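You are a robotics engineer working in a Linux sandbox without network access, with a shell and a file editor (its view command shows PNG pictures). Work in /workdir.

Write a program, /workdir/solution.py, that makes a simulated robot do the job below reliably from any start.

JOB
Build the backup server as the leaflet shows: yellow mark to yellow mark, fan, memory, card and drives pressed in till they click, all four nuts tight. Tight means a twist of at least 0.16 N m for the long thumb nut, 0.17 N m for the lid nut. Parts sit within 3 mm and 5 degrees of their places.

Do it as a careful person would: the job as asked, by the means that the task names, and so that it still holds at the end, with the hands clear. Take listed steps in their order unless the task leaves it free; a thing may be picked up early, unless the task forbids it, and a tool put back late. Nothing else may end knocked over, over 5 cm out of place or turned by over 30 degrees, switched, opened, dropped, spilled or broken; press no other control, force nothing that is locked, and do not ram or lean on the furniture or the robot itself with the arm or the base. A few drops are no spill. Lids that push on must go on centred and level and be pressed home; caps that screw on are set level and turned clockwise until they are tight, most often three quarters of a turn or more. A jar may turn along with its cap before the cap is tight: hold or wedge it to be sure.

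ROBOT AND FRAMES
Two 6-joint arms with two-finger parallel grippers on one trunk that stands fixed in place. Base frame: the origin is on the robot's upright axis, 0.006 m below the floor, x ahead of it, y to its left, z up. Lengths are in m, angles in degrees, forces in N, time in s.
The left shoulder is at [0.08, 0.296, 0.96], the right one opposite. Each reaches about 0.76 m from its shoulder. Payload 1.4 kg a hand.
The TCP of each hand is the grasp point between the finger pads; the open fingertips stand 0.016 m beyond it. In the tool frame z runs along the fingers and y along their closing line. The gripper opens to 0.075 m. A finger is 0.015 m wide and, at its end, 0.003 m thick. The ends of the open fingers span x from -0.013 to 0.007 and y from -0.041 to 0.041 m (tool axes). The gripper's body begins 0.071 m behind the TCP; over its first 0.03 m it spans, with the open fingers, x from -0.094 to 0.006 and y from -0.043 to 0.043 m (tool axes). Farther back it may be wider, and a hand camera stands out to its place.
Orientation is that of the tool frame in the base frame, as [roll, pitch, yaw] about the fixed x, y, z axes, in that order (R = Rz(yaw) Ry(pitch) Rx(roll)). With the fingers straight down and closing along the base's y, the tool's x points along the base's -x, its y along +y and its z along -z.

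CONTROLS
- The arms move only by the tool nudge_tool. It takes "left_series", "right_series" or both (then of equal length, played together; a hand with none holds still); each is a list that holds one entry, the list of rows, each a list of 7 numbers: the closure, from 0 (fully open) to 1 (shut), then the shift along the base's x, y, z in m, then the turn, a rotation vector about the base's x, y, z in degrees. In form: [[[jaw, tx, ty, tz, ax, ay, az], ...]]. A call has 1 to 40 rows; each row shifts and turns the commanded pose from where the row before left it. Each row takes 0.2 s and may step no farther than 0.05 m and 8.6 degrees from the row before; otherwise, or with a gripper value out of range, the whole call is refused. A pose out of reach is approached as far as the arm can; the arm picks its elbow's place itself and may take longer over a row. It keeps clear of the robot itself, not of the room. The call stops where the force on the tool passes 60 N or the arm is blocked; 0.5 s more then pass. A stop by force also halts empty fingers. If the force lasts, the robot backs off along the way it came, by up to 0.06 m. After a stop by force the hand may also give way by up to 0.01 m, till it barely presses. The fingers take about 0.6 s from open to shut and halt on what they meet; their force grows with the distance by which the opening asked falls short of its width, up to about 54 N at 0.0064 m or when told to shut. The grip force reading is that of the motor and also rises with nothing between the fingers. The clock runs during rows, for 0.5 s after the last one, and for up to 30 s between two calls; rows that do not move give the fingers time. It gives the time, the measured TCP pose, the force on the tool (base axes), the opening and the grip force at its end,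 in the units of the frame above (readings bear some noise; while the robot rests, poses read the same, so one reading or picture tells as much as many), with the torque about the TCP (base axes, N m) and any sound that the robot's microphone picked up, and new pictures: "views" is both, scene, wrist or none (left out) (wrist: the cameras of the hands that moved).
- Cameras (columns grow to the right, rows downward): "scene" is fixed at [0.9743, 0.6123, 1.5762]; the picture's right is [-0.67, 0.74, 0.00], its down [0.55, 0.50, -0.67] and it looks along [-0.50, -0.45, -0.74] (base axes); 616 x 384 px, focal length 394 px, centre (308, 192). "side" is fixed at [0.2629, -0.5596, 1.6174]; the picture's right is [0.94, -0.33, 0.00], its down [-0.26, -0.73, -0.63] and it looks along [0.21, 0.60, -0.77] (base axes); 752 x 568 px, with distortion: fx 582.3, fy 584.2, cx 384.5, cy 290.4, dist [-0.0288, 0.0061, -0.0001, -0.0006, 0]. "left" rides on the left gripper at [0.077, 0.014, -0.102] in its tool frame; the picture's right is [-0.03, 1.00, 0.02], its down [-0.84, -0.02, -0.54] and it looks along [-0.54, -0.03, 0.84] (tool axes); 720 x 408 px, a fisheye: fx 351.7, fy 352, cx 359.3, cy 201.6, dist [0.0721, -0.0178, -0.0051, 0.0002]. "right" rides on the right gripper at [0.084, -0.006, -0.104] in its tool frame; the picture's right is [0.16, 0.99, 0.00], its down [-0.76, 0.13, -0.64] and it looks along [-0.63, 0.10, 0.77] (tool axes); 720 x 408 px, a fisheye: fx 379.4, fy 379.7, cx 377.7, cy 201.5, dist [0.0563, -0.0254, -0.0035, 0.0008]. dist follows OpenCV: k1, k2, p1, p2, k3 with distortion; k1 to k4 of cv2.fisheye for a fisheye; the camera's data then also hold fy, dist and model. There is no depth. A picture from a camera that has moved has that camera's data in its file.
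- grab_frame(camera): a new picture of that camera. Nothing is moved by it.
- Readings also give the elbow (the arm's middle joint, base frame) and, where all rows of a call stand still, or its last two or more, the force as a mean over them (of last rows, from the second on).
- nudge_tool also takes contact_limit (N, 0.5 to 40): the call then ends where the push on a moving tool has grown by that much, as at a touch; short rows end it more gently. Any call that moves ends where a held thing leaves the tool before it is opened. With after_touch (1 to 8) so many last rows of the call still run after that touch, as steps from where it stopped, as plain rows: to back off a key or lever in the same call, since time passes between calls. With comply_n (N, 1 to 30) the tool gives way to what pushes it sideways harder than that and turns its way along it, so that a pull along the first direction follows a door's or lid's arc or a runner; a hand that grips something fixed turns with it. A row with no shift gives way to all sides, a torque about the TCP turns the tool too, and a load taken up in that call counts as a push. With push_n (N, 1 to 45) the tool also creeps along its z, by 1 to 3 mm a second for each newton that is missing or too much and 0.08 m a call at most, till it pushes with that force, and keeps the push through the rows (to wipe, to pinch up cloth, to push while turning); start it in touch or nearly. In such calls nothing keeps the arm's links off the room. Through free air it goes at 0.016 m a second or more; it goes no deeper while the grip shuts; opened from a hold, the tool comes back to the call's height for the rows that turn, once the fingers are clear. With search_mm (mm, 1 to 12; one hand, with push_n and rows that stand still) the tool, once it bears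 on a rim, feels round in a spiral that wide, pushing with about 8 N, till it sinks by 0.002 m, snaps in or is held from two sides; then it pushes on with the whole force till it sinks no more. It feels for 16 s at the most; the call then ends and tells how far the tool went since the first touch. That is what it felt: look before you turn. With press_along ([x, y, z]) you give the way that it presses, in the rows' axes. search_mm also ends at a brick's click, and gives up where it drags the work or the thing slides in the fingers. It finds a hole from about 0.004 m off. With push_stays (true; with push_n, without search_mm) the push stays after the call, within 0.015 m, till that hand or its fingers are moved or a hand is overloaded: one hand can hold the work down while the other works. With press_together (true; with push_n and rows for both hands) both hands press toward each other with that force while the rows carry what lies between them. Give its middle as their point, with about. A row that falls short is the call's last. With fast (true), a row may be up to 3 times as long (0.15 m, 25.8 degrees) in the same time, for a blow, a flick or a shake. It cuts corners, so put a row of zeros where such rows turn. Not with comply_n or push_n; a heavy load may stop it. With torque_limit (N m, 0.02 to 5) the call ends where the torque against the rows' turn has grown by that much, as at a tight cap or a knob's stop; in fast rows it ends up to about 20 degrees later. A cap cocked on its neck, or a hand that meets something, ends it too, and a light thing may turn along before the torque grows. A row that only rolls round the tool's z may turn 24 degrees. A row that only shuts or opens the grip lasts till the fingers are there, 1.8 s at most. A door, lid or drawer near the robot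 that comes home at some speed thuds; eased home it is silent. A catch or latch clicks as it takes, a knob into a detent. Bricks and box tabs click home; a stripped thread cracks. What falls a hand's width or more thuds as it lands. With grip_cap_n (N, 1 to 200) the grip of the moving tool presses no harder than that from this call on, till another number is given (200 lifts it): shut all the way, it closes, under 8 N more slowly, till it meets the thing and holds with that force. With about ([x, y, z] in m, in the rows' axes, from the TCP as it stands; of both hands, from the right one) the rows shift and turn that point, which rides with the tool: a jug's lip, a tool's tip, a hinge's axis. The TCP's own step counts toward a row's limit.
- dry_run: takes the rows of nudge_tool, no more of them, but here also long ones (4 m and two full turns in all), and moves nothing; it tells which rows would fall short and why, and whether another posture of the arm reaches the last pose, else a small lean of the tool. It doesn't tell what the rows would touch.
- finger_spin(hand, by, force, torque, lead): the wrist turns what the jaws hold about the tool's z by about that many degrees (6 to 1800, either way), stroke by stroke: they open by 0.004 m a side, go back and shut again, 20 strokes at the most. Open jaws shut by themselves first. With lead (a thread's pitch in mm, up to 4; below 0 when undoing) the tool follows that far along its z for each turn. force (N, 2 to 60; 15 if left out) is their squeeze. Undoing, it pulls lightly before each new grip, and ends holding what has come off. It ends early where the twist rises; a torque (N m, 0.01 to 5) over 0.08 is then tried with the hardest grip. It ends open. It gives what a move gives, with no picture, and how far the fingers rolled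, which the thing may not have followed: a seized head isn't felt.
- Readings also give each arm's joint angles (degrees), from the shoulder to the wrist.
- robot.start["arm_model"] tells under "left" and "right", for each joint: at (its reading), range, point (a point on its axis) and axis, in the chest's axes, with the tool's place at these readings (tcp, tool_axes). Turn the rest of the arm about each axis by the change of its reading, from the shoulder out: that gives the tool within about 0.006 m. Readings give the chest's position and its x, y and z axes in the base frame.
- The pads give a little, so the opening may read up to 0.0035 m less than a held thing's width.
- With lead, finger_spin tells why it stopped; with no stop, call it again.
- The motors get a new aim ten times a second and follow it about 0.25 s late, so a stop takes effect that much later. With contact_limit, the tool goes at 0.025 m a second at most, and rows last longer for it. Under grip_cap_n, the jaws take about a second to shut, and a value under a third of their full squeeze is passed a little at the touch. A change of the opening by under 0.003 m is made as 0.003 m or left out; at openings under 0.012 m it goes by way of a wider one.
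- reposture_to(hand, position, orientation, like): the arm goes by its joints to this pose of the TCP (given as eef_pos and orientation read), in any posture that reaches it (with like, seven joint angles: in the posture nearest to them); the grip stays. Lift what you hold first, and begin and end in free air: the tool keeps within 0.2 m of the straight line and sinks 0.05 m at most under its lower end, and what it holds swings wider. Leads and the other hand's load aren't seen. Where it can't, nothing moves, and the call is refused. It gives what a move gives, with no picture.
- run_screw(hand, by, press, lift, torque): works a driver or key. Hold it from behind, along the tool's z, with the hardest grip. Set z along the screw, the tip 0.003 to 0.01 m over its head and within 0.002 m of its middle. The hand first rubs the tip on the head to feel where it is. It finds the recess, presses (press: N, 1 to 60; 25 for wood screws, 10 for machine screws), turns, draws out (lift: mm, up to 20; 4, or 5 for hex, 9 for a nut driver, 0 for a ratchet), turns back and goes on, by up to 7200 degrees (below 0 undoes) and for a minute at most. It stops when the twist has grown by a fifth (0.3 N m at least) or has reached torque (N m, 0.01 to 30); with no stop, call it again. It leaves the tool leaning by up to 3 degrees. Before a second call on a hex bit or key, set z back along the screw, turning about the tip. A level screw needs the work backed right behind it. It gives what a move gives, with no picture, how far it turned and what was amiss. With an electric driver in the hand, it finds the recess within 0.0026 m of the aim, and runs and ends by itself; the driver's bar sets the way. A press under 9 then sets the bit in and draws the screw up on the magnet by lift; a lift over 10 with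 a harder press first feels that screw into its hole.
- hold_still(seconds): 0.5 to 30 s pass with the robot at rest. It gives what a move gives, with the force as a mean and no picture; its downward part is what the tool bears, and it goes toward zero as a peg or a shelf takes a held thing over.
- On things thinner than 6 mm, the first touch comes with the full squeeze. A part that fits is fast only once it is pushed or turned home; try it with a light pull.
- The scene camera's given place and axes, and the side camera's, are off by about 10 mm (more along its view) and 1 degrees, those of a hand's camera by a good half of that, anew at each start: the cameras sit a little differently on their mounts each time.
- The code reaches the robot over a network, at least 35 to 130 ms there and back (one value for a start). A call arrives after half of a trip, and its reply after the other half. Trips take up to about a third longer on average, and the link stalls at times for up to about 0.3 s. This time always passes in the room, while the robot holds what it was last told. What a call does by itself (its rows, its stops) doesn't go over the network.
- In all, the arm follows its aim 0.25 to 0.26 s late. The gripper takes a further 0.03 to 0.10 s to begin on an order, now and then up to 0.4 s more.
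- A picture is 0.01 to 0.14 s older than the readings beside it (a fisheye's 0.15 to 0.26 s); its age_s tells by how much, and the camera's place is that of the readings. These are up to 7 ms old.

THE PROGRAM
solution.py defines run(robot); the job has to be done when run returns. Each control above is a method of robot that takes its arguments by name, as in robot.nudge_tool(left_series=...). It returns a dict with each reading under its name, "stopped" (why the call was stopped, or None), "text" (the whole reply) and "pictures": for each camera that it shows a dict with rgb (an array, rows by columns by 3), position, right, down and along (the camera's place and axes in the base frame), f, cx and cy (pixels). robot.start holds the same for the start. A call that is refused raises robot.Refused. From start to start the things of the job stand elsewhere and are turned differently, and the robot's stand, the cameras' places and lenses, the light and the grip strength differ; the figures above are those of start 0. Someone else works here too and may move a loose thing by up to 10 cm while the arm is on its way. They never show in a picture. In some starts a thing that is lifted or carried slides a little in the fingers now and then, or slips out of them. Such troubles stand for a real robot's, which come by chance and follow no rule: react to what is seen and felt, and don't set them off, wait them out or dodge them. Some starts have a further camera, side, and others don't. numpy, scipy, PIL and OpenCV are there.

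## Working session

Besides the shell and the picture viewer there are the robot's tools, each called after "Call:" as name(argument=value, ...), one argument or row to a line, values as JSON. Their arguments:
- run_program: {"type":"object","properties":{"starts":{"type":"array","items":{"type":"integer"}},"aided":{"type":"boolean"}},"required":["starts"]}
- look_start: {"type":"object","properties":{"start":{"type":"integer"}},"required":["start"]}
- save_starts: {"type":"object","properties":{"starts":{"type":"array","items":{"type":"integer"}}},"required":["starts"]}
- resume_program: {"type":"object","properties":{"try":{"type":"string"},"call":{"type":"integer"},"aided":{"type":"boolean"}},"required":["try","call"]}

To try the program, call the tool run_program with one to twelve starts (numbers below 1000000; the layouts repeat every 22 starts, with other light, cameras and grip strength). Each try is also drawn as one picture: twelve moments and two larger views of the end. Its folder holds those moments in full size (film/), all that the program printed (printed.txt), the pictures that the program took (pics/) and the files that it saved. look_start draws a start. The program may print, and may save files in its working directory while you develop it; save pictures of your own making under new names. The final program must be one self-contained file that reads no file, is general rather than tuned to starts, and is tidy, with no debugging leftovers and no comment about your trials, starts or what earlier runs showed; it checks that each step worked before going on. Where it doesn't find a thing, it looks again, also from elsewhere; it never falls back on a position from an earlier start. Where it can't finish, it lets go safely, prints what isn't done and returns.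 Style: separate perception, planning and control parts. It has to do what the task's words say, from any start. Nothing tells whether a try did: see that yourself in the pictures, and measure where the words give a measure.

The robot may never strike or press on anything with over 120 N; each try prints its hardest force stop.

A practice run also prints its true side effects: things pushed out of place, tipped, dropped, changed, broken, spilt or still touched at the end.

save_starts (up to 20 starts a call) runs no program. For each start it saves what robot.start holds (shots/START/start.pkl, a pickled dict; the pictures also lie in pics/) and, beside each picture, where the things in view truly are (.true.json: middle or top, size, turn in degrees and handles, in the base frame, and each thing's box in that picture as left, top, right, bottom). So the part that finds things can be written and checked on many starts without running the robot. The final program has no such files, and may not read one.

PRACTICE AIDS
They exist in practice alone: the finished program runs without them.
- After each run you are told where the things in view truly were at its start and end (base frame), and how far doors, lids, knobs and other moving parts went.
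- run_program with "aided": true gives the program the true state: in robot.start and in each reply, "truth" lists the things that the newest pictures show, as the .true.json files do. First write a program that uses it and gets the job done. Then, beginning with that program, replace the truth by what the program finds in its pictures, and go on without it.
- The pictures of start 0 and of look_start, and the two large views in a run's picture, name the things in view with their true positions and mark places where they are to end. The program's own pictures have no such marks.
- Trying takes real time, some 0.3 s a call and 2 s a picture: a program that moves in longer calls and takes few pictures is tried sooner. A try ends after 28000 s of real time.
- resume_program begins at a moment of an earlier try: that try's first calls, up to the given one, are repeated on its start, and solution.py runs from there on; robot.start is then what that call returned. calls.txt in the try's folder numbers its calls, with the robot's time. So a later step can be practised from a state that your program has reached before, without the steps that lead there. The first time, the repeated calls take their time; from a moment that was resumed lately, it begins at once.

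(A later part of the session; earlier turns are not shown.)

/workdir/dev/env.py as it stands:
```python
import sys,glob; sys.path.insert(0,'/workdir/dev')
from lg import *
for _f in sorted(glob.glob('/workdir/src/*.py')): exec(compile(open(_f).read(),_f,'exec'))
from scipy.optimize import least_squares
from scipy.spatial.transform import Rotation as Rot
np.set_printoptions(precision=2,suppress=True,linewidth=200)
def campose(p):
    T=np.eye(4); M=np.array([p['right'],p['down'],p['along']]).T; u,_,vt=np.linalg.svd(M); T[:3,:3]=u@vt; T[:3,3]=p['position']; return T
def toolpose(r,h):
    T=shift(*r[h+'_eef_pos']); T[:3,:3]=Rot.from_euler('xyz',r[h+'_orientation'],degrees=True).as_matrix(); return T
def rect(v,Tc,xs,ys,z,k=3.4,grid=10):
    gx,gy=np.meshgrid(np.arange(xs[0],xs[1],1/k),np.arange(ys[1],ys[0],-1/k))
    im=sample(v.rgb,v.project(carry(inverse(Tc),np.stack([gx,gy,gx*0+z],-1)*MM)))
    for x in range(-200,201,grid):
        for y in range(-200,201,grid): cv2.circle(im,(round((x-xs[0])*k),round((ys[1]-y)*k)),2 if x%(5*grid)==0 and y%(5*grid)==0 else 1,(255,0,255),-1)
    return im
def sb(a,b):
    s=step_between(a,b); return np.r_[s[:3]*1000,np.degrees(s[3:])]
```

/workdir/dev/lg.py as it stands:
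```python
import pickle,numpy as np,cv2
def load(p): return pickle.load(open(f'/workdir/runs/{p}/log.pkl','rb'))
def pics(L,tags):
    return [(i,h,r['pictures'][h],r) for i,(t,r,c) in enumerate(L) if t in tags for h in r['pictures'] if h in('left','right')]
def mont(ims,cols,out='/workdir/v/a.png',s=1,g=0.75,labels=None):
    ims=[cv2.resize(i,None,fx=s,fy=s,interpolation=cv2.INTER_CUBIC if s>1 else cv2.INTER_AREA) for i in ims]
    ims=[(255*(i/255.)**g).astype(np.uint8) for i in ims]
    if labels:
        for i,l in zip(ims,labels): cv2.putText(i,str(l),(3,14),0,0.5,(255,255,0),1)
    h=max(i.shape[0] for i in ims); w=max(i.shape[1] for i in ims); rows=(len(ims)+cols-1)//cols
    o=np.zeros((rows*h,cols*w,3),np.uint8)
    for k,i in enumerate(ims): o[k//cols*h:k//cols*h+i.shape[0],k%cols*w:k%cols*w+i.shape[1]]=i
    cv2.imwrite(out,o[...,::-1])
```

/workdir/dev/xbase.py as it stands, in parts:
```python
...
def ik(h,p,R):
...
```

Call:
run_program(
  starts=[33,78,35,36,37,38,39,40,41,42,43],
  aided=true,
)

```text
start 33: the program ran to its end; ended at 18 s after 6 calls; force stops 0; side effects: none; picture: runs/007_start33/film.png
truly, at the start (base frame, m): server frame middle [0.539, -0.005, 0.801], turned -84.0 degrees; processor middle [0.417, -0.193, 0.766], turned -7.0 degrees; heat sink middle [0.557, -0.435, 0.76], turned 180.0 degrees; server lid middle [0.559, 0.246, 0.771], turned -173.0 degrees; long thumb nut middle [0.458, -0.366, 0.776], turned -62.0 degrees; long thumb nut middle [0.542, -0.348, 0.776], turned -150.0 degrees; processor fan middle [0.41, -0.434, 0.756], turned -93.0 degrees; memory module middle [0.477, -0.238, 0.772], turned -93.0 degrees; memory module middle [0.515, -0.24, 0.772], turned -93.0 degrees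; network card middle [0.553, -0.241, 0.782], turned 177.0 degrees; backup drive middle [0.593, -0.245, 0.789], turned -3.0 degrees; backup drive middle [0.633, -0.247, 0.789], turned -3.0 degrees; lid nut middle [0.357, 0.135, 0.757], turned 153.0 degrees; lid nut middle [0.365, 0.268, 0.757], turned -61.0 degrees; lid board middle [0.546, 0.259, 0.752], turned -82.0 degrees; server parts board middle [0.514, -0.273, 0.762], turned -93.0 degrees
truly, at the end (base frame, m): server frame middle [0.539, -0.005, 0.801], turned -84.0 degrees; processor middle [0.417, -0.193, 0.766], turned -7.0 degrees; heat sink middle [0.557, -0.435, 0.76], turned 180.0 degrees; server lid middle [0.559, 0.246, 0.771], turned -173.0 degrees; long thumb nut middle [0.458, -0.366, 0.776], turned -62.0 degrees; long thumb nut middle [0.542, -0.348, 0.776], turned -150.0 degrees; processor fan middle [0.41, -0.434, 0.756], turned -93.0 degrees; memory module middle [0.477, -0.238, 0.772], turned -93.0 degrees; memory module middle [0.515, -0.24, 0.772], turned -93.0 degrees; network card middle [0.553, -0.241, 0.782], turned 177.0 degrees; backup drive middle [0.593, -0.245, 0.789], turned -3.0 degrees; backup drive middle [0.633, -0.247, 0.789], turned -3.0 degrees; lid nut middle [0.357, 0.135, 0.757], turned 153.0 degrees; lid nut middle [0.365, 0.268, 0.757], turned -61.0 degrees; server parts board middle [0.514, -0.273, 0.762], turned -93.0 degrees; lid board middle [0.546, 0.259, 0.752], turned -82.0 degrees

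start 78: the program ran to its end; ended at 18 s after 6 calls; force stops 0; side effects: none; picture: runs/007_start78/film.png
truly, at the start (base frame, m): server frame middle [0.427, 0.16, 0.792], turned 169.0 degrees; processor middle [0.317, -0.071, 0.755], turned 160.0 degrees; heat sink middle [0.302, -0.233, 0.757], turned 69.0 degrees; server lid middle [0.482, 0.429, 0.76], turned 164.0 degrees; long thumb nut middle [0.404, -0.216, 0.766], turned -107.0 degrees; long thumb nut middle [0.479, -0.204, 0.766], turned -121.0 degrees; processor fan middle [0.406, -0.255, 0.752], turned 156.0 degrees; memory module middle [0.389, -0.108, 0.761], turned -80.0 degrees; memory module middle [0.429, -0.102, 0.761], turned -80.0 degrees; network card middle [0.469, -0.094, 0.772], turned -170.0 degrees; backup drive middle [0.511, -0.088, 0.78], turned 10.0 degrees; backup drive middle [0.553, -0.08, 0.78], turned 10.0 degrees; lid nut middle [0.304, 0.558, 0.747], turned 71.0 degrees; lid nut middle [0.264, 0.159, 0.745], turned 80.0 degrees; lid board middle [0.459, 0.436, 0.741], turned -106.0 degrees; server parts board middle [0.436, -0.136, 0.75], turned -80.0 degrees
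truly, at the end (base frame, m): server frame middle [0.427, 0.16, 0.792], turned 169.0 degrees; processor middle [0.317, -0.071, 0.755], turned 160.0 degrees; heat sink middle [0.302, -0.233, 0.757], turned 69.0 degrees; server lid middle [0.482, 0.429, 0.76], turned 164.0 degrees; long thumb nut middle [0.404, -0.216, 0.766], turned -107.0 degrees; long thumb nut middle [0.479, -0.204, 0.766], turned -121.0 degrees; processor fan middle [0.406, -0.255, 0.752], turned 156.0 degrees; memory module middle [0.389, -0.108, 0.761], turned -80.0 degrees; memory module middle [0.429, -0.102, 0.761], turned -80.0 degrees; network card middle [0.469, -0.094, 0.772], turned -170.0 degrees; backup drive middle [0.511, -0.088, 0.78], turned 10.0 degrees; backup drive middle [0.553, -0.08, 0.78], turned 10.0 degrees; lid nut middle [0.304, 0.558, 0.747], turned 71.0 degrees; lid nut middle [0.264, 0.159, 0.745], turned 80.0 degrees; server parts board middle [0.436, -0.136, 0.75], turned -80.0 degrees; lid board middle [0.459, 0.436, 0.741], turned -106.0 degrees

start 35: the program ran to its end; ended at 18 s after 6 calls; force stops 0; side effects: none; picture: runs/007_start35/film.png
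truly, at the start (base frame, m): server frame middle [0.526, -0.003, 0.786], turned -85.0 degrees; processor middle [0.381, -0.213, 0.749], turned 157.0 degrees; heat sink middle [0.328, -0.385, 0.751], turned 9.0 degrees; server lid middle [0.524, 0.299, 0.753], turned 178.0 degrees; long thumb nut middle [0.429, -0.366, 0.76], turned 173.0 degrees; long thumb nut middle [0.527, -0.373, 0.747], turned 103.0 degrees; processor fan middle [0.744, -0.259, 0.738], turned -76.0 degrees; memory module middle [0.44, -0.266, 0.755], turned -95.0 degrees; memory module middle [0.481, -0.27, 0.755], turned -95.0 degrees; network card middle [0.527, -0.279, 0.766], turned -179.0 degrees; backup drive middle [0.562, -0.276, 0.774], turned -5.0 degrees; backup drive middle [0.604, -0.28, 0.774], turned -5.0 degrees; lid nut middle [0.39, 0.065, 0.739], turned 129.0 degrees; lid nut middle [0.29, 0.276, 0.739], turned -2.0 degrees; server parts board middle [0.476, -0.305, 0.745], turned -95.0 degrees; lid board middle [0.499, 0.3, 0.734], turned -92.0 degrees
truly, at the end (base frame, m): server frame middle [0.526, -0.003, 0.786], turned -85.0 degrees; processor middle [0.381, -0.213, 0.749], turned 157.0 degrees; heat sink middle [0.328, -0.385, 0.751], turned 9.0 degrees; server lid middle [0.524, 0.299, 0.753], turned 178.0 degrees; long thumb nut middle [0.429, -0.366, 0.76], turned 173.0 degrees; long thumb nut middle [0.527, -0.373, 0.747], turned 103.0 degrees; processor fan middle [0.744, -0.259, 0.738], turned -76.0 degrees; memory module middle [0.44, -0.266, 0.755], turned -95.0 degrees; memory module middle [0.481, -0.27, 0.755], turned -95.0 degrees; network card middle [0.527, -0.279, 0.766], turned -179.0 degrees; backup drive middle [0.562, -0.276, 0.774],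 turned -5.0 degrees; backup drive middle [0.604, -0.28, 0.774], turned -5.0 degrees; lid nut middle [0.39, 0.065, 0.739], turned 129.0 degrees; lid nut middle [0.29, 0.276, 0.739], turned -2.0 degrees; server parts board middle [0.476, -0.305, 0.745], turned -95.0 degrees; lid board middle [0.499, 0.3, 0.734], turned -92.0 degrees

start 36: the program ran to its end; ended at 17 s after 6 calls; force stops 0; side effects: none; picture: runs/007_start36/film.png
truly, at the start (base frame, m): server frame middle [0.51, -0.17, 0.797], turned 135.0 degrees; processor middle [0.333, -0.232, 0.761], turned -50.0 degrees; heat sink middle [0.226, -0.497, 0.756], turned 142.0 degrees; server lid middle [0.736, 0.052, 0.766], turned 139.0 degrees; long thumb nut middle [0.254, -0.376, 0.759], turned 129.0 degrees; long thumb nut middle [0.306, -0.431, 0.772], turned 160.0 degrees; processor fan middle [0.561, -0.554, 0.751], turned -31.0 degrees; memory module middle [0.338, -0.313, 0.767], turned -140.0 degrees; memory module middle [0.363, -0.343, 0.767], turned -140.0 degrees; network card middle [0.371, -0.386, 0.778], turned -50.0 degrees; backup drive middle [0.414, -0.403, 0.785], turned -50.0 degrees; backup drive middle [0.44, -0.434, 0.785], turned -50.0 degrees; lid nut middle [0.5, 0.017, 0.752], turned 81.0 degrees; lid nut middle [0.79, 0.221, 0.752], turned -4.0 degrees; server parts board middle [0.337, -0.364, 0.757], turned -140.0 degrees
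truly, at the end (base frame, m): server frame middle [0.51, -0.17, 0.797], turned 135.0 degrees; processor middle [0.333, -0.232, 0.761], turned -50.0 degrees; heat sink middle [0.226, -0.497, 0.756], turned 142.0 degrees; server lid middle [0.736, 0.052, 0.766], turned 139.0 degrees; long thumb nut middle [0.254, -0.376, 0.759], turned 129.0 degrees; long thumb nut middle [0.306, -0.431, 0.772], turned 160.0 degrees; processor fan middle [0.561, -0.554, 0.751], turned -31.0 degrees; memory module middle [0.338, -0.313, 0.767], turned -140.0 degrees; memory module middle [0.363, -0.343, 0.767], turned -140.0 degrees; network card middle [0.371, -0.386, 0.778], turned -50.0 degrees; backup drive middle [0.414, -0.403, 0.785], turned -50.0 degrees; backup drive middle [0.44, -0.434, 0.785], turned -50.0 degrees; lid nut middle [0.5, 0.017, 0.752], turned 81.0 degrees; lid nut middle [0.79, 0.221, 0.752], turned -4.0 degrees; server parts board middle [0.337, -0.364, 0.757], turned -140.0 degrees

start 37: the program ran to its end; ended at 18 s after 6 calls; force stops 0; side effects: none; picture: runs/007_start37/film.png
truly, at the start (base frame, m): server frame middle [0.533, 0.004, 0.797], turned -84.0 degrees; processor middle [0.4, -0.238, 0.762], turned -153.0 degrees; heat sink middle [0.353, -0.378, 0.763], turned 172.0 degrees; server lid middle [0.494, 0.282, 0.768], turned -169.0 degrees; long thumb nut middle [0.462, -0.373, 0.772], turned -149.0 degrees; long thumb nut middle [0.542, -0.378, 0.772], turned -95.0 degrees; processor fan middle [0.52, -0.452, 0.756], turned -133.0 degrees; memory module middle [0.466, -0.28, 0.768], turned -86.0 degrees; memory module middle [0.504, -0.277, 0.768], turned -86.0 degrees; network card middle [0.542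, -0.273, 0.779], turned -176.0 degrees; backup drive middle [0.583, -0.271, 0.786], turned 4.0 degrees; backup drive middle [0.639, -0.244, 0.786], turned 4.0 degrees; lid nut middle [0.342, 0.081, 0.753], turned 162.0 degrees; lid nut middle [0.318, 0.31, 0.762], turned -98.0 degrees; lid board middle [0.464, 0.271, 0.749], turned -82.0 degrees; server parts board middle [0.507, -0.31, 0.758], turned -86.0 degrees
truly, at the end (base frame, m): server frame middle [0.533, 0.004, 0.797], turned -84.0 degrees; processor middle [0.4, -0.238, 0.762], turned -153.0 degrees; heat sink middle [0.353, -0.378, 0.763], turned 172.0 degrees; server lid middle [0.494, 0.282, 0.768], turned -169.0 degrees; long thumb nut middle [0.462, -0.373, 0.772], turned -149.0 degrees; long thumb nut middle [0.542, -0.378, 0.772], turned -95.0 degrees; processor fan middle [0.52, -0.452, 0.756], turned -133.0 degrees; memory module middle [0.466, -0.28, 0.768], turned -86.0 degrees; memory module middle [0.504, -0.277, 0.768], turned -86.0 degrees; network card middle [0.542, -0.273, 0.779], turned -176.0 degrees; backup drive middle [0.583, -0.271, 0.786], turned 4.0 degrees; backup drive middle [0.639, -0.244, 0.786], turned 4.0 degrees; lid nut middle [0.342, 0.081, 0.753], turned 162.0 degrees; lid nut middle [0.318, 0.31, 0.762], turned -98.0 degrees; lid board middle [0.464, 0.271, 0.749], turned -82.0 degrees; server parts board middle [0.507, -0.31, 0.758], turned -86.0 degrees

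start 38: the program ran to its end; ended at 17 s after 6 calls; force stops 0; side effects: none; picture: runs/007_start38/film.png
truly, at the start (base frame, m): server frame middle [0.574, 0.027, 0.801], turned 9.0 degrees; processor middle [0.406, -0.177, 0.763], turned -169.0 degrees; heat sink middle [0.363, -0.112, 0.763], turned -98.0 degrees; server lid middle [0.602, 0.301, 0.768], turned -168.0 degrees; long thumb nut middle [0.443, -0.366, 0.774], turned -4.0 degrees; long thumb nut middle [0.542, -0.334, 0.774], turned 179.0 degrees; processor fan middle [0.363, -0.364, 0.76], turned 168.0 degrees; memory module middle [0.473, -0.229, 0.769], turned -94.0 degrees; memory module middle [0.512, -0.232, 0.769], turned -93.0 degrees; network card middle [0.545, -0.251, 0.762], turned -148.0 degrees; backup drive middle [0.598, -0.237, 0.789], turned -4.0 degrees; backup drive middle [0.641, -0.24, 0.789], turned -4.0 degrees; lid nut middle [0.394, 0.104, 0.753], turned -108.0 degrees; lid nut middle [0.369, 0.041, 0.753], turned 164.0 degrees; server parts board middle [0.511, -0.268, 0.759], turned -94.0 degrees; lid board middle [0.596, 0.303, 0.748], turned -85.0 degrees
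truly, at the end (base frame, m): server frame middle [0.574, 0.027, 0.801], turned 9.0 degrees; processor middle [0.406, -0.177, 0.763], turned -169.0 degrees; heat sink middle [0.363, -0.112, 0.763], turned -98.0 degrees; server lid middle [0.602, 0.301, 0.768], turned -168.0 degrees; long thumb nut middle [0.443, -0.366, 0.774], turned -4.0 degrees; long thumb nut middle [0.542, -0.334, 0.774], turned 179.0 degrees; processor fan middle [0.363, -0.364, 0.76], turned 168.0 degrees; memory module middle [0.473, -0.229, 0.769], turned -94.0 degrees; memory module middle [0.512, -0.232, 0.769], turned -93.0 degrees; network card middle [0.545, -0.251, 0.762], turned -148.0 degrees; backup drive middle [0.598, -0.237, 0.789], turned -4.0 degrees; backup drive middle [0.641, -0.24, 0.789], turned -4.0 degrees; lid nut middle [0.394, 0.104, 0.753], turned -108.0 degrees; lid nut middle [0.369, 0.041, 0.753], turned 164.0 degrees; server parts board middle [0.511, -0.268, 0.759], turned -94.0 degrees; lid board middle [0.596, 0.303, 0.748], turned -85.0 degrees

start 39: the program ran to its end; ended at 17 s after 6 calls; force stops 0; side effects: none; picture: runs/007_start39/film.png
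truly, at the start (base frame, m): server frame middle [0.602, -0.07, 0.803], turned -86.0 degrees; processor middle [0.379, -0.307, 0.766], turned 21.0 degrees; heat sink middle [0.368, -0.392, 0.768], turned 139.0 degrees; server lid middle [0.58, 0.237, 0.771], turned -165.0 degrees; long thumb nut middle [0.483, -0.453, 0.764], turned 14.0 degrees; long thumb nut middle [0.535, -0.447, 0.764], turned 36.0 degrees; processor fan middle [0.681, -0.455, 0.759], turned -108.0 degrees; memory module middle [0.454, -0.35, 0.772], turned -86.0 degrees; memory module middle [0.494, -0.347, 0.772], turned -86.0 degrees; network card middle [0.533, -0.343, 0.783], turned -176.0 degrees; backup drive middle [0.576, -0.341, 0.791], turned 4.0 degrees; backup drive middle [0.619, -0.338, 0.791], turned 4.0 degrees; lid nut middle [0.402, 0.23, 0.764], turned -165.0 degrees; lid nut middle [0.368, -0.084, 0.756], turned -82.0 degrees; server parts board middle [0.496, -0.383, 0.761], turned -86.0 degrees; lid board middle [0.557, 0.219, 0.751], turned -74.0 degrees
truly, at the end (base frame, m): server frame middle [0.602, -0.07, 0.803], turned -86.0 degrees; processor middle [0.379, -0.307, 0.766], turned 21.0 degrees; heat sink middle [0.368, -0.392, 0.768], turned 139.0 degrees; server lid middle [0.58, 0.237, 0.771], turned -165.0 degrees; long thumb nut middle [0.483, -0.453, 0.764], turned 14.0 degrees; long thumb nut middle [0.535, -0.447, 0.764], turned 36.0 degrees; processor fan middle [0.681, -0.455, 0.759], turned -108.0 degrees; memory module middle [0.454, -0.35, 0.772], turned -86.0 degrees; memory module middle [0.494, -0.347, 0.772], turned -86.0 degrees; network card middle [0.533, -0.343, 0.783], turned -176.0 degrees; backup drive middle [0.576, -0.341, 0.791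], turned 4.0 degrees; backup drive middle [0.619, -0.338, 0.791], turned 4.0 degrees; lid nut middle [0.402, 0.23, 0.764], turned -165.0 degrees; lid nut middle [0.368, -0.084, 0.756], turned -82.0 degrees; lid board middle [0.557, 0.219, 0.751], turned -74.0 degrees; server parts board middle [0.496, -0.383, 0.761], turned -86.0 degrees

start 40: the program ran to its end; ended at 17 s after 6 calls; force stops 0; side effects: none; picture: runs/007_start40/film.png
truly, at the start (base frame, m): server frame middle [0.539, 0.019, 0.79], turned -78.0 degrees; processor middle [0.42, -0.206, 0.755], turned -5.0 degrees; heat sink middle [0.401, -0.357, 0.757], turned 14.0 degrees; server lid middle [0.566, 0.339, 0.759], turned 176.0 degrees; long thumb nut middle [0.518, -0.37, 0.753], turned 44.0 degrees; long thumb nut middle [0.549, -0.387, 0.753], turned 120.0 degrees; processor fan middle [0.349, -0.159, 0.744], turned -144.0 degrees; memory module middle [0.474, -0.274, 0.761], turned -93.0 degrees; memory module middle [0.519, -0.254, 0.761], turned -95.0 degrees; network card middle [0.558, -0.257, 0.771], turned 175.0 degrees; backup drive middle [0.579, -0.28, 0.778], turned -14.0 degrees; backup drive middle [0.638, -0.265, 0.778], turned -5.0 degrees; lid nut middle [0.375, 0.116, 0.745], turned -53.0 degrees; lid nut middle [0.345, 0.058, 0.745], turned 138.0 degrees; server parts board middle [0.517, -0.288, 0.751], turned -95.0 degrees; lid board middle [0.531, 0.33, 0.741], turned -93.0 degrees
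truly, at the end (base frame, m): server frame middle [0.539, 0.019, 0.79], turned -78.0 degrees; processor middle [0.42, -0.206, 0.755], turned -5.0 degrees; heat sink middle [0.401, -0.357, 0.757], turned 14.0 degrees; server lid middle [0.566, 0.339, 0.759], turned 176.0 degrees; long thumb nut middle [0.518, -0.37, 0.753], turned 44.0 degrees; long thumb nut middle [0.549, -0.387, 0.753], turned 120.0 degrees; processor fan middle [0.349, -0.159, 0.744], turned -144.0 degrees; memory module middle [0.474, -0.274, 0.761], turned -93.0 degrees; memory module middle [0.519, -0.254, 0.761], turned -95.0 degrees; network card middle [0.558, -0.257, 0.771], turned 175.0 degrees; backup drive middle [0.579, -0.28, 0.778], turned -14.0 degrees; backup drive middle [0.638, -0.265, 0.778], turned -5.0 degrees; lid nut middle [0.375, 0.116, 0.745], turned -53.0 degrees; lid nut middle [0.345, 0.058, 0.745], turned 138.0 degrees; server parts board middle [0.517, -0.288, 0.751], turned -95.0 degrees; lid board middle [0.531, 0.33, 0.741], turned -93.0 degrees

start 41: the program ran to its end; ended at 19 s after 6 calls; force stops 0; side effects: none; picture: runs/007_start41/film.png
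truly, at the start (base frame, m): server frame middle [0.609, -0.051, 0.793], turned 99.0 degrees; processor middle [0.462, -0.245, 0.754], turned -169.0 degrees; heat sink middle [0.414, -0.395, 0.757], turned 43.0 degrees; server lid middle [0.522, 0.265, 0.76], turned 101.0 degrees; long thumb nut middle [0.534, -0.425, 0.752], turned -12.0 degrees; long thumb nut middle [0.565, -0.432, 0.766], turned 101.0 degrees; processor fan middle [0.518, -0.518, 0.743], turned 160.0 degrees; memory module middle [0.522, -0.306, 0.761], turned -99.0 degrees; memory module middle [0.563, -0.312, 0.761], turned -99.0 degrees; network card middle [0.603, -0.318, 0.772], turned 171.0 degrees; backup drive middle [0.646, -0.326, 0.78], turned -9.0 degrees; backup drive middle [0.689, -0.333, 0.78], turned -9.0 degrees; lid nut middle [0.419, -0.014, 0.744], turned 153.0 degrees; lid nut middle [0.409, 0.075, 0.744], turned -168.0 degrees; door lever middle [0.128, 0.687, 1.016], turned to -0.0 degrees (shut 0.0, open 40.0); lid board middle [0.563, 0.229, 0.74], turned -71.0 degrees
truly, at the end (base frame, m): server frame middle [0.609, -0.051, 0.793], turned 99.0 degrees; processor middle [0.462, -0.245, 0.754], turned -169.0 degrees; heat sink middle [0.414, -0.395, 0.757], turned 43.0 degrees; server lid middle [0.522, 0.265, 0.76], turned 101.0 degrees; long thumb nut middle [0.534, -0.425, 0.752], turned -12.0 degrees; long thumb nut middle [0.565, -0.432, 0.766], turned 101.0 degrees; processor fan middle [0.518, -0.518, 0.743], turned 160.0 degrees; memory module middle [0.522, -0.306, 0.761], turned -99.0 degrees; memory module middle [0.563, -0.312, 0.761], turned -99.0 degrees; network card middle [0.603, -0.318, 0.772], turned 171.0 degrees; backup drive middle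 [0.646, -0.326, 0.78], turned -9.0 degrees; backup drive middle [0.689, -0.333, 0.78], turned -9.0 degrees; lid nut middle [0.419, -0.014, 0.744], turned 153.0 degrees; lid nut middle [0.409, 0.075, 0.744], turned -168.0 degrees; server parts board middle [0.556, -0.348, 0.75], turned -99.0 degrees; lid board middle [0.563, 0.229, 0.74], turned -71.0 degrees
truly, parts that move: door lever turns from 0 (shut) to 40 (open) degrees: -0 at the start, -0 to -0 on the way, -0 at the end

start 42: the program ran to its end; ended at 17 s after 6 calls; force stops 0; side effects: none; picture: runs/007_start42/film.png
truly, at the start (base frame, m): server frame middle [0.505, 0.168, 0.789], turned 179.0 degrees; processor middle [0.362, -0.042, 0.75], turned -175.0 degrees; heat sink middle [0.339, -0.181, 0.753], turned 84.0 degrees; server lid middle [0.542, 0.441, 0.754], turned 171.0 degrees; long thumb nut middle [0.452, -0.235, 0.762], turned 49.0 degrees; long thumb nut middle [0.529, -0.21, 0.748], turned 160.0 degrees; processor fan middle [0.738, -0.195, 0.739], turned -155.0 degrees; memory module middle [0.436, -0.083, 0.757], turned -85.0 degrees; memory module middle [0.476, -0.063, 0.757], turned -98.0 degrees; network card middle [0.519, -0.075, 0.768], turned -175.0 degrees; backup drive middle [0.564, -0.073, 0.776], turned 5.0 degrees; backup drive middle [0.608, -0.069, 0.776], turned 5.0 degrees; lid nut middle [0.392, 0.469, 0.747], turned 21.0 degrees; lid nut middle [0.359, 0.417, 0.747], turned 14.0 degrees; lid board middle [0.518, 0.445, 0.735], turned -99.0 degrees; server parts board middle [0.48, -0.117, 0.746], turned -85.0 degrees
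truly, at the end (base frame, m): server frame middle [0.505, 0.168, 0.789], turned 179.0 degrees; processor middle [0.362, -0.042, 0.75], turned -175.0 degrees; heat sink middle [0.339, -0.181, 0.753], turned 84.0 degrees; server lid middle [0.542, 0.441, 0.754], turned 171.0 degrees; long thumb nut middle [0.452, -0.235, 0.762], turned 49.0 degrees; long thumb nut middle [0.529, -0.21, 0.748], turned 160.0 degrees; processor fan middle [0.738, -0.195, 0.739], turned -155.0 degrees; memory module middle [0.436, -0.083, 0.757], turned -85.0 degrees; memory module middle [0.476, -0.063, 0.757], turned -98.0 degrees; network card middle [0.519, -0.075, 0.768], turned -175.0 degrees; backup drive middle [0.564, -0.073, 0.776], turned 5.0 degrees; backup drive middle [0.608, -0.069, 0.776], turned 5.0 degrees; lid nut middle [0.392, 0.469, 0.747], turned 21.0 degrees; lid nut middle [0.359, 0.417, 0.747], turned 14.0 degrees; server parts board middle [0.48, -0.117, 0.746], turned -85.0 degrees; lid board middle [0.518, 0.445, 0.735], turned -99.0 degrees

start 43: the program ran to its end; ended at 18 s after 6 calls; force stops 0; side effects: none; picture: runs/007_start43/film.png
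truly, at the start (base frame, m): server frame middle [0.55, 0.069, 0.797], turned -93.0 degrees; processor middle [0.389, -0.124, 0.758], turned 177.0 degrees; heat sink middle [0.354, 0.027, 0.752], turned -98.0 degrees; server lid middle [0.559, 0.341, 0.762], turned 174.0 degrees; long thumb nut middle [0.483, -0.297, 0.756], turned 48.0 degrees; long thumb nut middle [0.534, -0.293, 0.756], turned 39.0 degrees; processor fan middle [0.51, -0.398, 0.747], turned -76.0 degrees; memory module middle [0.456, -0.176, 0.764], turned -93.0 degrees; memory module middle [0.494, -0.197, 0.764], turned 76.0 degrees; network card middle [0.538, -0.179, 0.776], turned 177.0 degrees; backup drive middle [0.583, -0.183, 0.784], turned -3.0 degrees; backup drive middle [0.627, -0.186, 0.784], turned -3.0 degrees; lid nut middle [0.517, 0.49, 0.748], turned -114.0 degrees; lid nut middle [0.397, 0.126, 0.748], turned -102.0 degrees; lid board middle [0.534, 0.344, 0.743], turned -96.0 degrees; server parts board middle [0.494, -0.215, 0.753], turned -93.0 degrees
truly, at the end (base frame, m): server frame middle [0.55, 0.069, 0.797], turned -93.0 degrees; processor middle [0.389, -0.124, 0.758], turned 177.0 degrees; heat sink middle [0.354, 0.027, 0.752], turned -98.0 degrees; server lid middle [0.559, 0.341, 0.762], turned 174.0 degrees; long thumb nut middle [0.483, -0.297, 0.756], turned 48.0 degrees; long thumb nut middle [0.534, -0.293, 0.756], turned 39.0 degrees; processor fan middle [0.51, -0.398, 0.747], turned -76.0 degrees; memory module middle [0.456, -0.176, 0.764], turned -93.0 degrees; memory module middle [0.494, -0.197, 0.764], turned 76.0 degrees; network card middle [0.538, -0.179, 0.776], turned 177.0 degrees; backup drive middle [0.583, -0.183, 0.784],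 turned -3.0 degrees; backup drive middle [0.627, -0.186, 0.784], turned -3.0 degrees; lid nut middle [0.517, 0.49, 0.748], turned -114.0 degrees; lid nut middle [0.397, 0.126, 0.748], turned -102.0 degrees; server parts board middle [0.494, -0.215, 0.753], turned -93.0 degrees; lid board middle [0.534, 0.344, 0.743], turned -96.0 degrees
```

```bash
cd /workdir/dev; cat > /tmp/a.py <<'E'
import sys; sys.path.insert(0,'/workdir/dev')
from env import *
import xbase as xb
ims=[]
for s in(23,25):
  L=load(f'006_start{s}')
  for h in('left','right'):
    C=[];Q=[]
    for t,r,c in L:
        if t=='stair': T=toolpose(r,h); Q.append(xb.ik(h,T[:3,3],T[:3,:3])); C.append(xb.ik(h,*c[h]))
    C,Q=np.array(C),np.array(Q); Q-=C[0]; C=C-C[0]
    im=np.full((330,800,3),255,np.uint8)
    for y in np.arange(-1,2.6,.5): cv2.line(im,(0,int(230-y*90)),(800,int(230-y*90)),(220,220,220))
    for a,col in zip([C[:,0]]+list(Q.T),[(0,0,0),(255,0,0),(0,160,0),(0,0,255),(200,150,0),(200,0,200),(0,180,180)]):
        cv2.polylines(im,[np.c_[np.arange(47)*17,230-a[:47]*90].astype(np.int32)],False,col,1,cv2.LINE_AA)
    ims.append(im)
    if s==23 or h=='right': print(s,h); print((C-Q)[47:].T)
mont(ims,2,g=1)
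E
rm -f ../v/a.png; python /tmp/a.py
```

```text
23 left
[[ -0.1146   0.293   -0.3011   0.3777  -0.083    0.2995   0.052    0.0056  -0.6734  -0.1258  -0.4374  -1.1363  -2.1086  -1.5124  -0.6995  -1.1186]
 [ 26.914   25.3269  26.8589  25.8264  26.8289  25.9722  27.0483  25.6571  26.8763  25.8464  24.7894  25.562   25.1935  24.6725  24.6934  25.3393]
 [-46.8666 -49.2425 -47.1394 -49.5769 -47.4621 -48.9846 -47.5376 -48.6537 -45.9824 -48.1227 -50.7817 -47.7392 -45.5955 -48.0936 -50.7734 -47.4214]
 [ 38.3755  41.1885  38.6215  41.5465  39.0848  40.1187  39.3308  40.0322  36.6253  39.1973  41.8516  38.3799  35.3761  38.21    41.6992  38.3734]
 [-16.6429 -16.0562 -16.7934 -15.827  -16.5448 -15.9731 -16.365  -16.1375 -17.1068 -16.6354 -16.3585 -17.2676 -17.8125 -17.6879 -16.6093 -17.0715]
 [116.2452 115.2948 116.1462 115.3182 116.1431 115.7461 116.2922 115.6638 116.3023 115.691  113.619  114.2952 113.9527 113.5894 113.5485 113.9406]]
23 right
[[   2.8898    2.256     2.8777    2.4358    2.7662    2.4203    2.9306    2.2244    2.8152    2.354     2.3441    2.8002    2.8828    2.3756    2.3446    2.8235]
 [   6.0848    3.0471    6.6877    2.9084    5.6751    3.9802    5.8551    4.0605    7.1931    4.4798    1.7257    5.1474    6.6348    4.6031    2.2078    5.466 ]
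 [ -15.2445  -13.803   -15.9066  -13.8905  -14.9827  -15.2427  -15.4597  -15.3287  -15.8653  -15.0428  -12.0775  -14.8427  -15.266   -15.5496  -12.7981  -15.5417]
 [  13.4224   11.2322   13.8175   11.3101   13.2085   12.5386   13.7366   12.4501   13.9097   12.755     9.9113   13.2164   13.8045   12.8663   10.3674   13.4937]
 [  24.553    24.0219   24.3319   24.1856   24.3855   24.1039   24.4626   23.9211   23.957    24.1104   24.7901   24.7765   23.9519   23.8846   24.5623   24.603 ]
 [ -99.9543 -100.7816 -100.15   -100.7577 -100.1199 -100.813  -100.3285 -100.9437 -100.0142 -100.6967 -100.5728 -100.0668 -100.2406 -101.1034 -100.5695 -100.179 ]]
25 right
[[  2.2477   1.7917   2.1322   1.7719   2.2029   1.657    2.319    1.8892   2.1377   1.6094   1.5105   2.2808   2.2711   1.6641   1.5385   1.9974]
 [  4.8432   2.0863   4.8134   1.7951   4.4346   2.901    4.7733   2.749    6.0129   3.2897   1.5622   4.0702   5.5157   3.287    1.5645   4.3096]
 [-12.3506 -10.9147 -12.8981 -10.9161 -12.8851 -12.9256 -12.9449 -11.8354 -13.632  -13.1446 -10.4698 -11.8437 -13.2516 -13.1295 -11.0051 -12.7012]
 [ 11.1656   9.2074  11.7642   9.2382  11.3321  10.3149  11.6243   9.8338  12.1197  10.3596   7.9971  10.4879  11.6542  10.6249   8.5293  11.1903]
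 [ 22.5658  22.7698  22.6977  22.7323  22.7883  22.4682  22.7902  22.8595  22.5929  22.5374  22.6528  22.9026  22.2072  22.0294  22.7935  22.9797]
 [-93.1386 -93.4494 -93.1981 -93.6879 -93.2269 -93.8403 -93.2451 -93.4058 -93.2552 -93.6396 -93.7117 -93.1369 -93.2678 -94.1889 -93.7472 -93.3769]]
```

View /workdir/v/a.png

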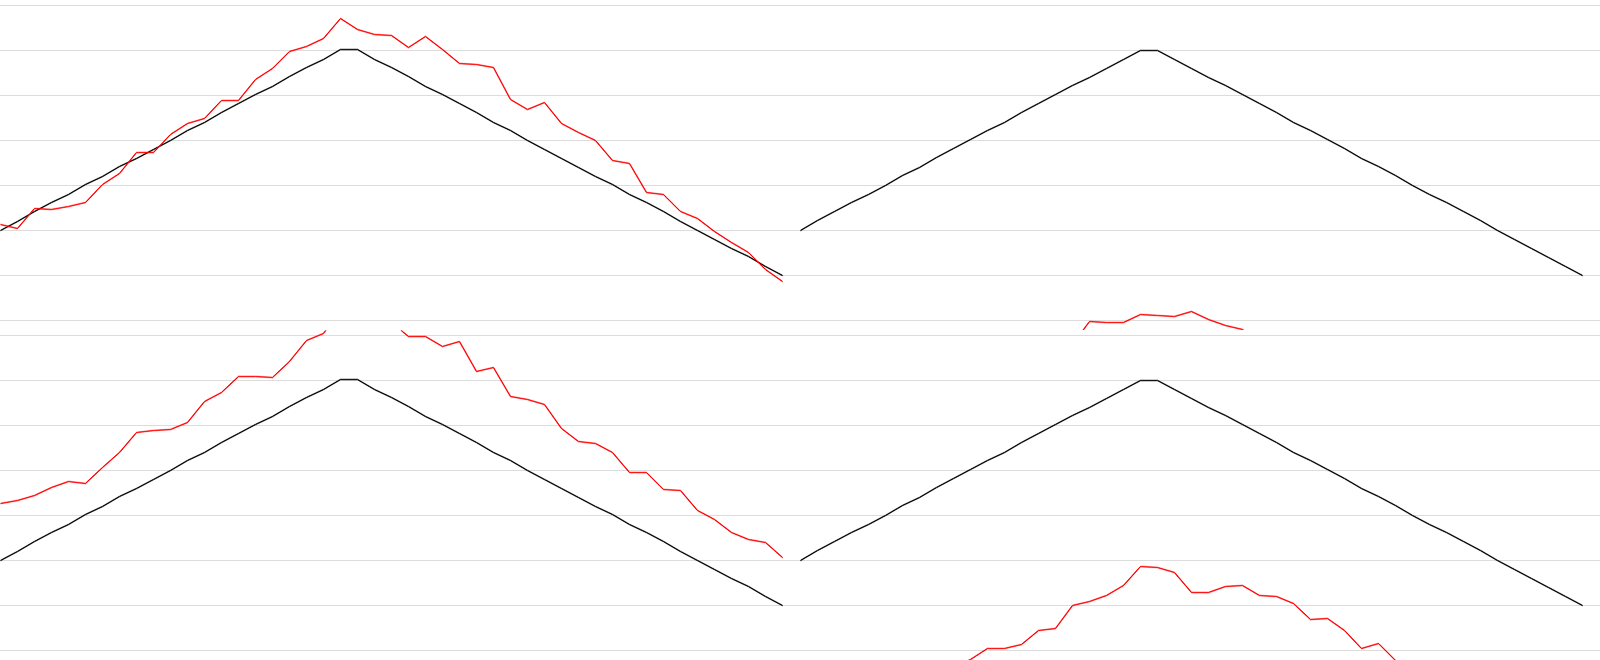

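```bash
cd /workdir; head -8 runs/006_start23/say.txt | cut -c1-400; cat > /tmp/a.py <<'E'
import sys; sys.path.insert(0,'/workdir/dev')
from env import *
import xbase as xb
L=load('006_start23')
for t,r,c in L[1:8]:
    print(t,[(r[h+'_joint angles'],xb.ik(h,*c[h])) for h in('left','right')])
print(L[3][1]['text'][:900])
E
python /tmp/a.py
```

```text
survey 3.0 None [array([-1.4,  1.7,  0.2]), array([ 0.3, -0.6,  1.2])]
survey 6.2 None [array([-0.4,  0.3, -2.3]), array([-3.3, -1.1, -1.6])]
survey 8.4 None [array([-16.6,  -0.1,  -0.5]), array([-9.9, 49.9,  2.5])]
survey 11.8 None [array([-7.2, 53.7, -3.4]), array([-18.9,  94.4,  -1.4])]
survey 14.9 None [array([-1.5, 85.8, -0.6]), array([-11.5, 109.3,   1.9])]
survey 17.9 None [array([-0. , 84.1, -3.2]), array([-11.6, 110.6,  -0.9])]
go 19.9 None [array([-5.5, 85. , -2.1]), array([-14.5, 111.7,  -0.5])]
stair 20.8 None [array([-5.2, 85.3, -1.7]), array([-14.2, 111.2,  -0.2])]
survey [([-5.2, 26.9, 0.0, 83.3, 81.4, 90.2, -0.3], array([-5.    , 27.596 , 82.5297, 81.8743, 90.    ,  0.    ])), ([39.7, 26.9, 0.0, 81.0, 76.8, 90.3, 17.7], array([39.7655, 27.2492, 80.7903, 76.9567, 90.1947, 17.774 ]))]
survey [([11.7, 32.2, 0.0, 74.4, 69.5, 106.1, -67.6], array([ 11.785 ,  31.3986,  75.1932,  68.7025, 106.3091, -67.8347])), ([20.3, 31.2, 0.0, 75.6, 60.8, 77.9, 80.0], array([20.2382, 31.2757, 75.3597, 60.2423, 77.6226, 80.3475]))]
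survey [([5.9, 47.7, 0.0, 45.3, 87.6, 98.4, -26.0], array([-9.6565, 32.977 , 71.4459, 67.3943, 78.4705, 70.2939])), ([21.3, 50.1, 0.0, 39.3, 85.6, 83.2, 28.7], array([ 29.2412,  34.7316,  68.3026,  68.6995, 101.4701, -60.7134]))]
survey [([25.0, 10.6, 0.0, 109.8, 38.6, 106.3, -117.4], array([ 29.2412,  34.7316,  68.3026,  68.6995, 101.4701, -60.7134])), ([7.9, 16.8, 0.0, 99.2, 45.7, 77.7, 117.5], array([-6.382 , 34.3926, 70.6833, 68.1286, 73.3317, 68.2948]))]
survey [([25.9, 47.3, 0.0, 46.1, 87.4, 98.0, -27.9], array([20.2382, 31.2757, 75.3597, 60.2423, 77.6226, 80.3475])), ([9.0, 46.9, 0.0, 46.1, 87.7, 83.0, 32.8], array([ 11.785 ,  31.3986,  75.1932,  68.7025, 106.3091, -67.8347]))]
survey [([50.5, -1.4, 0.0, 122.5, 56.2, 111.8, -85.6], array([39.7655, 27.2492, 80.7903, 76.9567, 90.1947, 17.774 ])), ([7.3, -8.0, 0.0, 125.5, 53.5, 77.5, 111.9], array([ 0.    , 23.0701, 89.099 , 79.8309, 90.    , -0.    ]))]
go [([0.1, 13.8, 0.0, 116.6, 31.8, 106.7, -115.7], array([-0.    , 40.8021, 67.3789, 71.819 , 90.    ,  0.    ])), ([1.7, 42.1, 0.0, 67.4, 52.8, 67.2, 54.7], array([  3.9812,  47.6333,  51.2049,  66.1963,  91.0296, -46.1541]))]
t: 8.4
left_eef_pos: [0.4834, 0.2999, 0.9495]
left_orientation: [172.7, -4.2, 148.3]
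left_ft_force: [-4.8, 0.2, -0.9]
left_wrist_torque: [0.05, -0.01, -0.02]
left_grip_width: 0.075
left_gripper_force: 0.1
left_joint angles: [5.9, 47.7, 0.0, 45.3, 87.6, 98.4, -26.0]
left_elbow: [0.2739, 0.278, 1.1381]
left hand out of reach, approached as far as the arm can: row 7 (row 7: joint 4 at its end (1 is at the shoulder); short by 0.003 m and 8.0 degrees)
right_eef_pos: [0.4636, -0.0996, 0.9525]
right_orientation: [171.7, 1.1, 172.8]
right_ft_force: [-13.4, -5.1, -5.2]
right_wrist_torque: [-0.04, -0.08, -0.09]
right_grip_width: 0.075
right_gripper_force: 0.1
right_joint angles: [21.3, 50.1, 0.0, 39.3, 85.6, 83.2, 28.7]
right_elbow: [0.268, -0.219, 1.129]
left joints allow a turn about the tool's z of: [90.0, -10.0]
right joints allow a turn about the tool's z of: [90.0, -150.0]
chest position: [0
```

```bash
cd /workdir; cat > /tmp/a.py <<'E'
import sys; sys.path.insert(0,'/workdir/dev')
from env import *
L=load('006_start26')
P=pics(L,['start','survey'])
mont([p['rgb'] for i,h,p,r in P],4,s=.55,labels=[(i,h) for i,h,p,r in P])
E
rm -f v/a.png; python /tmp/a.py
```

```text
(no output)
```

View /workdir/v/a.png

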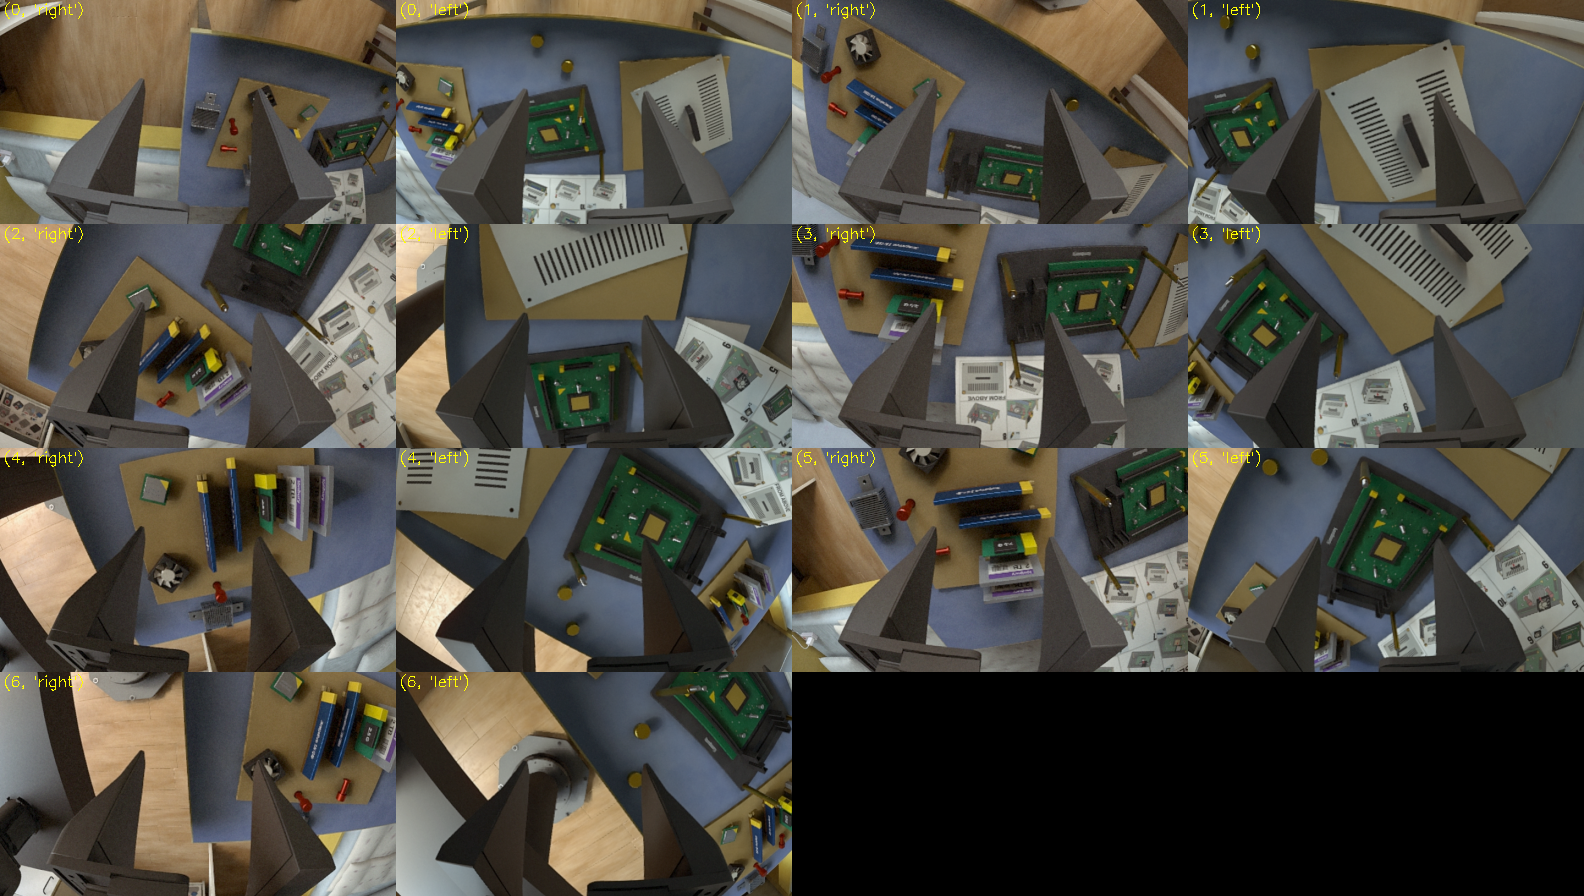

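```bash
cd /workdir/dev; cat > /tmp/a.py <<'E'
import sys; sys.path.insert(0,'/workdir/dev')
from env import *
import xbase as xb
xb.LO-=20; xb.HI+=20
ims=[]
for s,h in((23,'left'),(23,'right'),(25,'right')):
    L=load(f'006_start{s}'); S=[(toolpose(r,h),c[h]) for t,r,c in L if t=='stair'][:55]
    dp=np.mean([T[:3,3]-c[0] for T,c in S],0); dR=Rot.from_matrix([c[1].T@T[:3,:3] for T,c in S]).mean().as_matrix()
    Q=np.array([xb.ik(h,T[:3,3],T[:3,:3]) for T,c in S]); C=np.array([xb.ik(h,c[0]+dp,c[1]@dR) for T,c in S]); Q-=C[10]; C=C-C[10]
    for j in range(6):
        im=np.full((300,280,3),255,np.uint8); im[:,0]=0
        for y in np.arange(-3,3.1,.5): cv2.line(im,(0,int(150-y*70)),(800,int(150-y*70)),(220,220,220))
        for a,col in((C[:,j],(0,0,0)),(Q[:,j],(255,0,0))): cv2.polylines(im,[np.c_[np.arange(47)*6,150-a[:47]*70].astype(np.int32)],False,col,1,cv2.LINE_AA)
        ims.append(im)
    print(s,h); print((C-Q)[47:].T)
    if s==25: print(np.diff([T[:3,3] for T,c in S[:21]],axis=0).T*1000); print(np.diff([c[0] for T,c in S[:3]],axis=0)*1000)
mont(ims,6,g=1)
E
rm -f ../v/a.png; python /tmp/a.py
```

```text
23 left
[[ 0.3301 -0.1957  0.1437 -0.1109  0.1294  0.0452  0.2645 -0.2487]
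 [ 0.42   -0.6999  0.365  -0.2004  0.4103 -0.2137  0.6297 -0.5288]
 [ 0.3337  0.0953  0.0609 -0.2391  0.2557 -0.1959  0.1802  0.135 ]
 [ 0.2912 -0.5174  0.5373 -0.1594  0.1352 -0.6429  0.3812 -0.7294]
 [ 0.3451 -0.3937  0.1946 -0.1645  0.153   0.0613  0.3329 -0.1032]
 [ 0.3215 -0.234   0.2226 -0.2106  0.2897  0.0886  0.4388  0.0062]]
23 right
[[ 0.2539 -0.2914  0.2419 -0.1116  0.146  -0.1554  0.3104 -0.3513]
 [ 0.3381 -0.7578  0.9409 -0.8965  0.3757 -0.3511  0.5557 -0.2708]
 [ 0.583   0.3195 -0.0792  0.232   0.5969 -0.5087  0.1198 -0.5948]
 [-0.0879 -0.7682  0.3072 -0.6903 -0.0651  0.0158  0.463  -0.0726]
 [ 0.6224 -0.5674  0.4013 -0.4037  0.2733 -0.3384  0.3505 -0.5212]
 [ 0.4409 -0.2738  0.2452 -0.2499  0.3141 -0.322   0.1055 -0.4528]]
25 right
[[ 0.3066 -0.0745  0.1911 -0.0943  0.2744 -0.2339  0.3905 -0.0017]
 [ 0.237  -0.9088  0.2072 -1.2     0.1932 -0.5377  0.5318 -0.6898]
 [ 1.0336  0.9875  0.486   0.9861  0.3006 -0.4739  0.2408  0.6162]
 [-0.2315 -0.6852  0.367  -0.6544  0.1756 -0.0934  0.4678 -0.5745]
 [ 0.1773 -0.0984  0.3092 -0.1359  0.2645 -0.2962  0.2664  0.0952]
 [ 0.3523  0.0762  0.2927 -0.1623  0.2837 -0.3118  0.2655  0.1227]]
[[ 0.  -1.1 -0.3 -0.3 -0.9 -1.2 -0.6  0.  -1.2 -2.2 -0.7 -1.2 -0.4 -1.  -1.1 -2.4 -0.1 -0.4 -1.  -1.2]
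 [ 0.2  0.1  0.1  1.5  0.6  0.1 -0.3  0.2  1.1  0.   0.6  0.   0.5  0.7  0.1  1.6  0.4  0.5 -0.1  1.5]
 [ 0.  -3.2 -0.4 -0.6 -1.1 -2.8 -1.  -0.4 -2.5 -3.5 -0.6 -0.5 -1.1 -1.1 -0.6 -2.1  0.  -1.9 -1.  -2. ]]
[[-0.9197  0.5708 -1.3408]
 [-0.9242  0.5674 -1.3339]]
```

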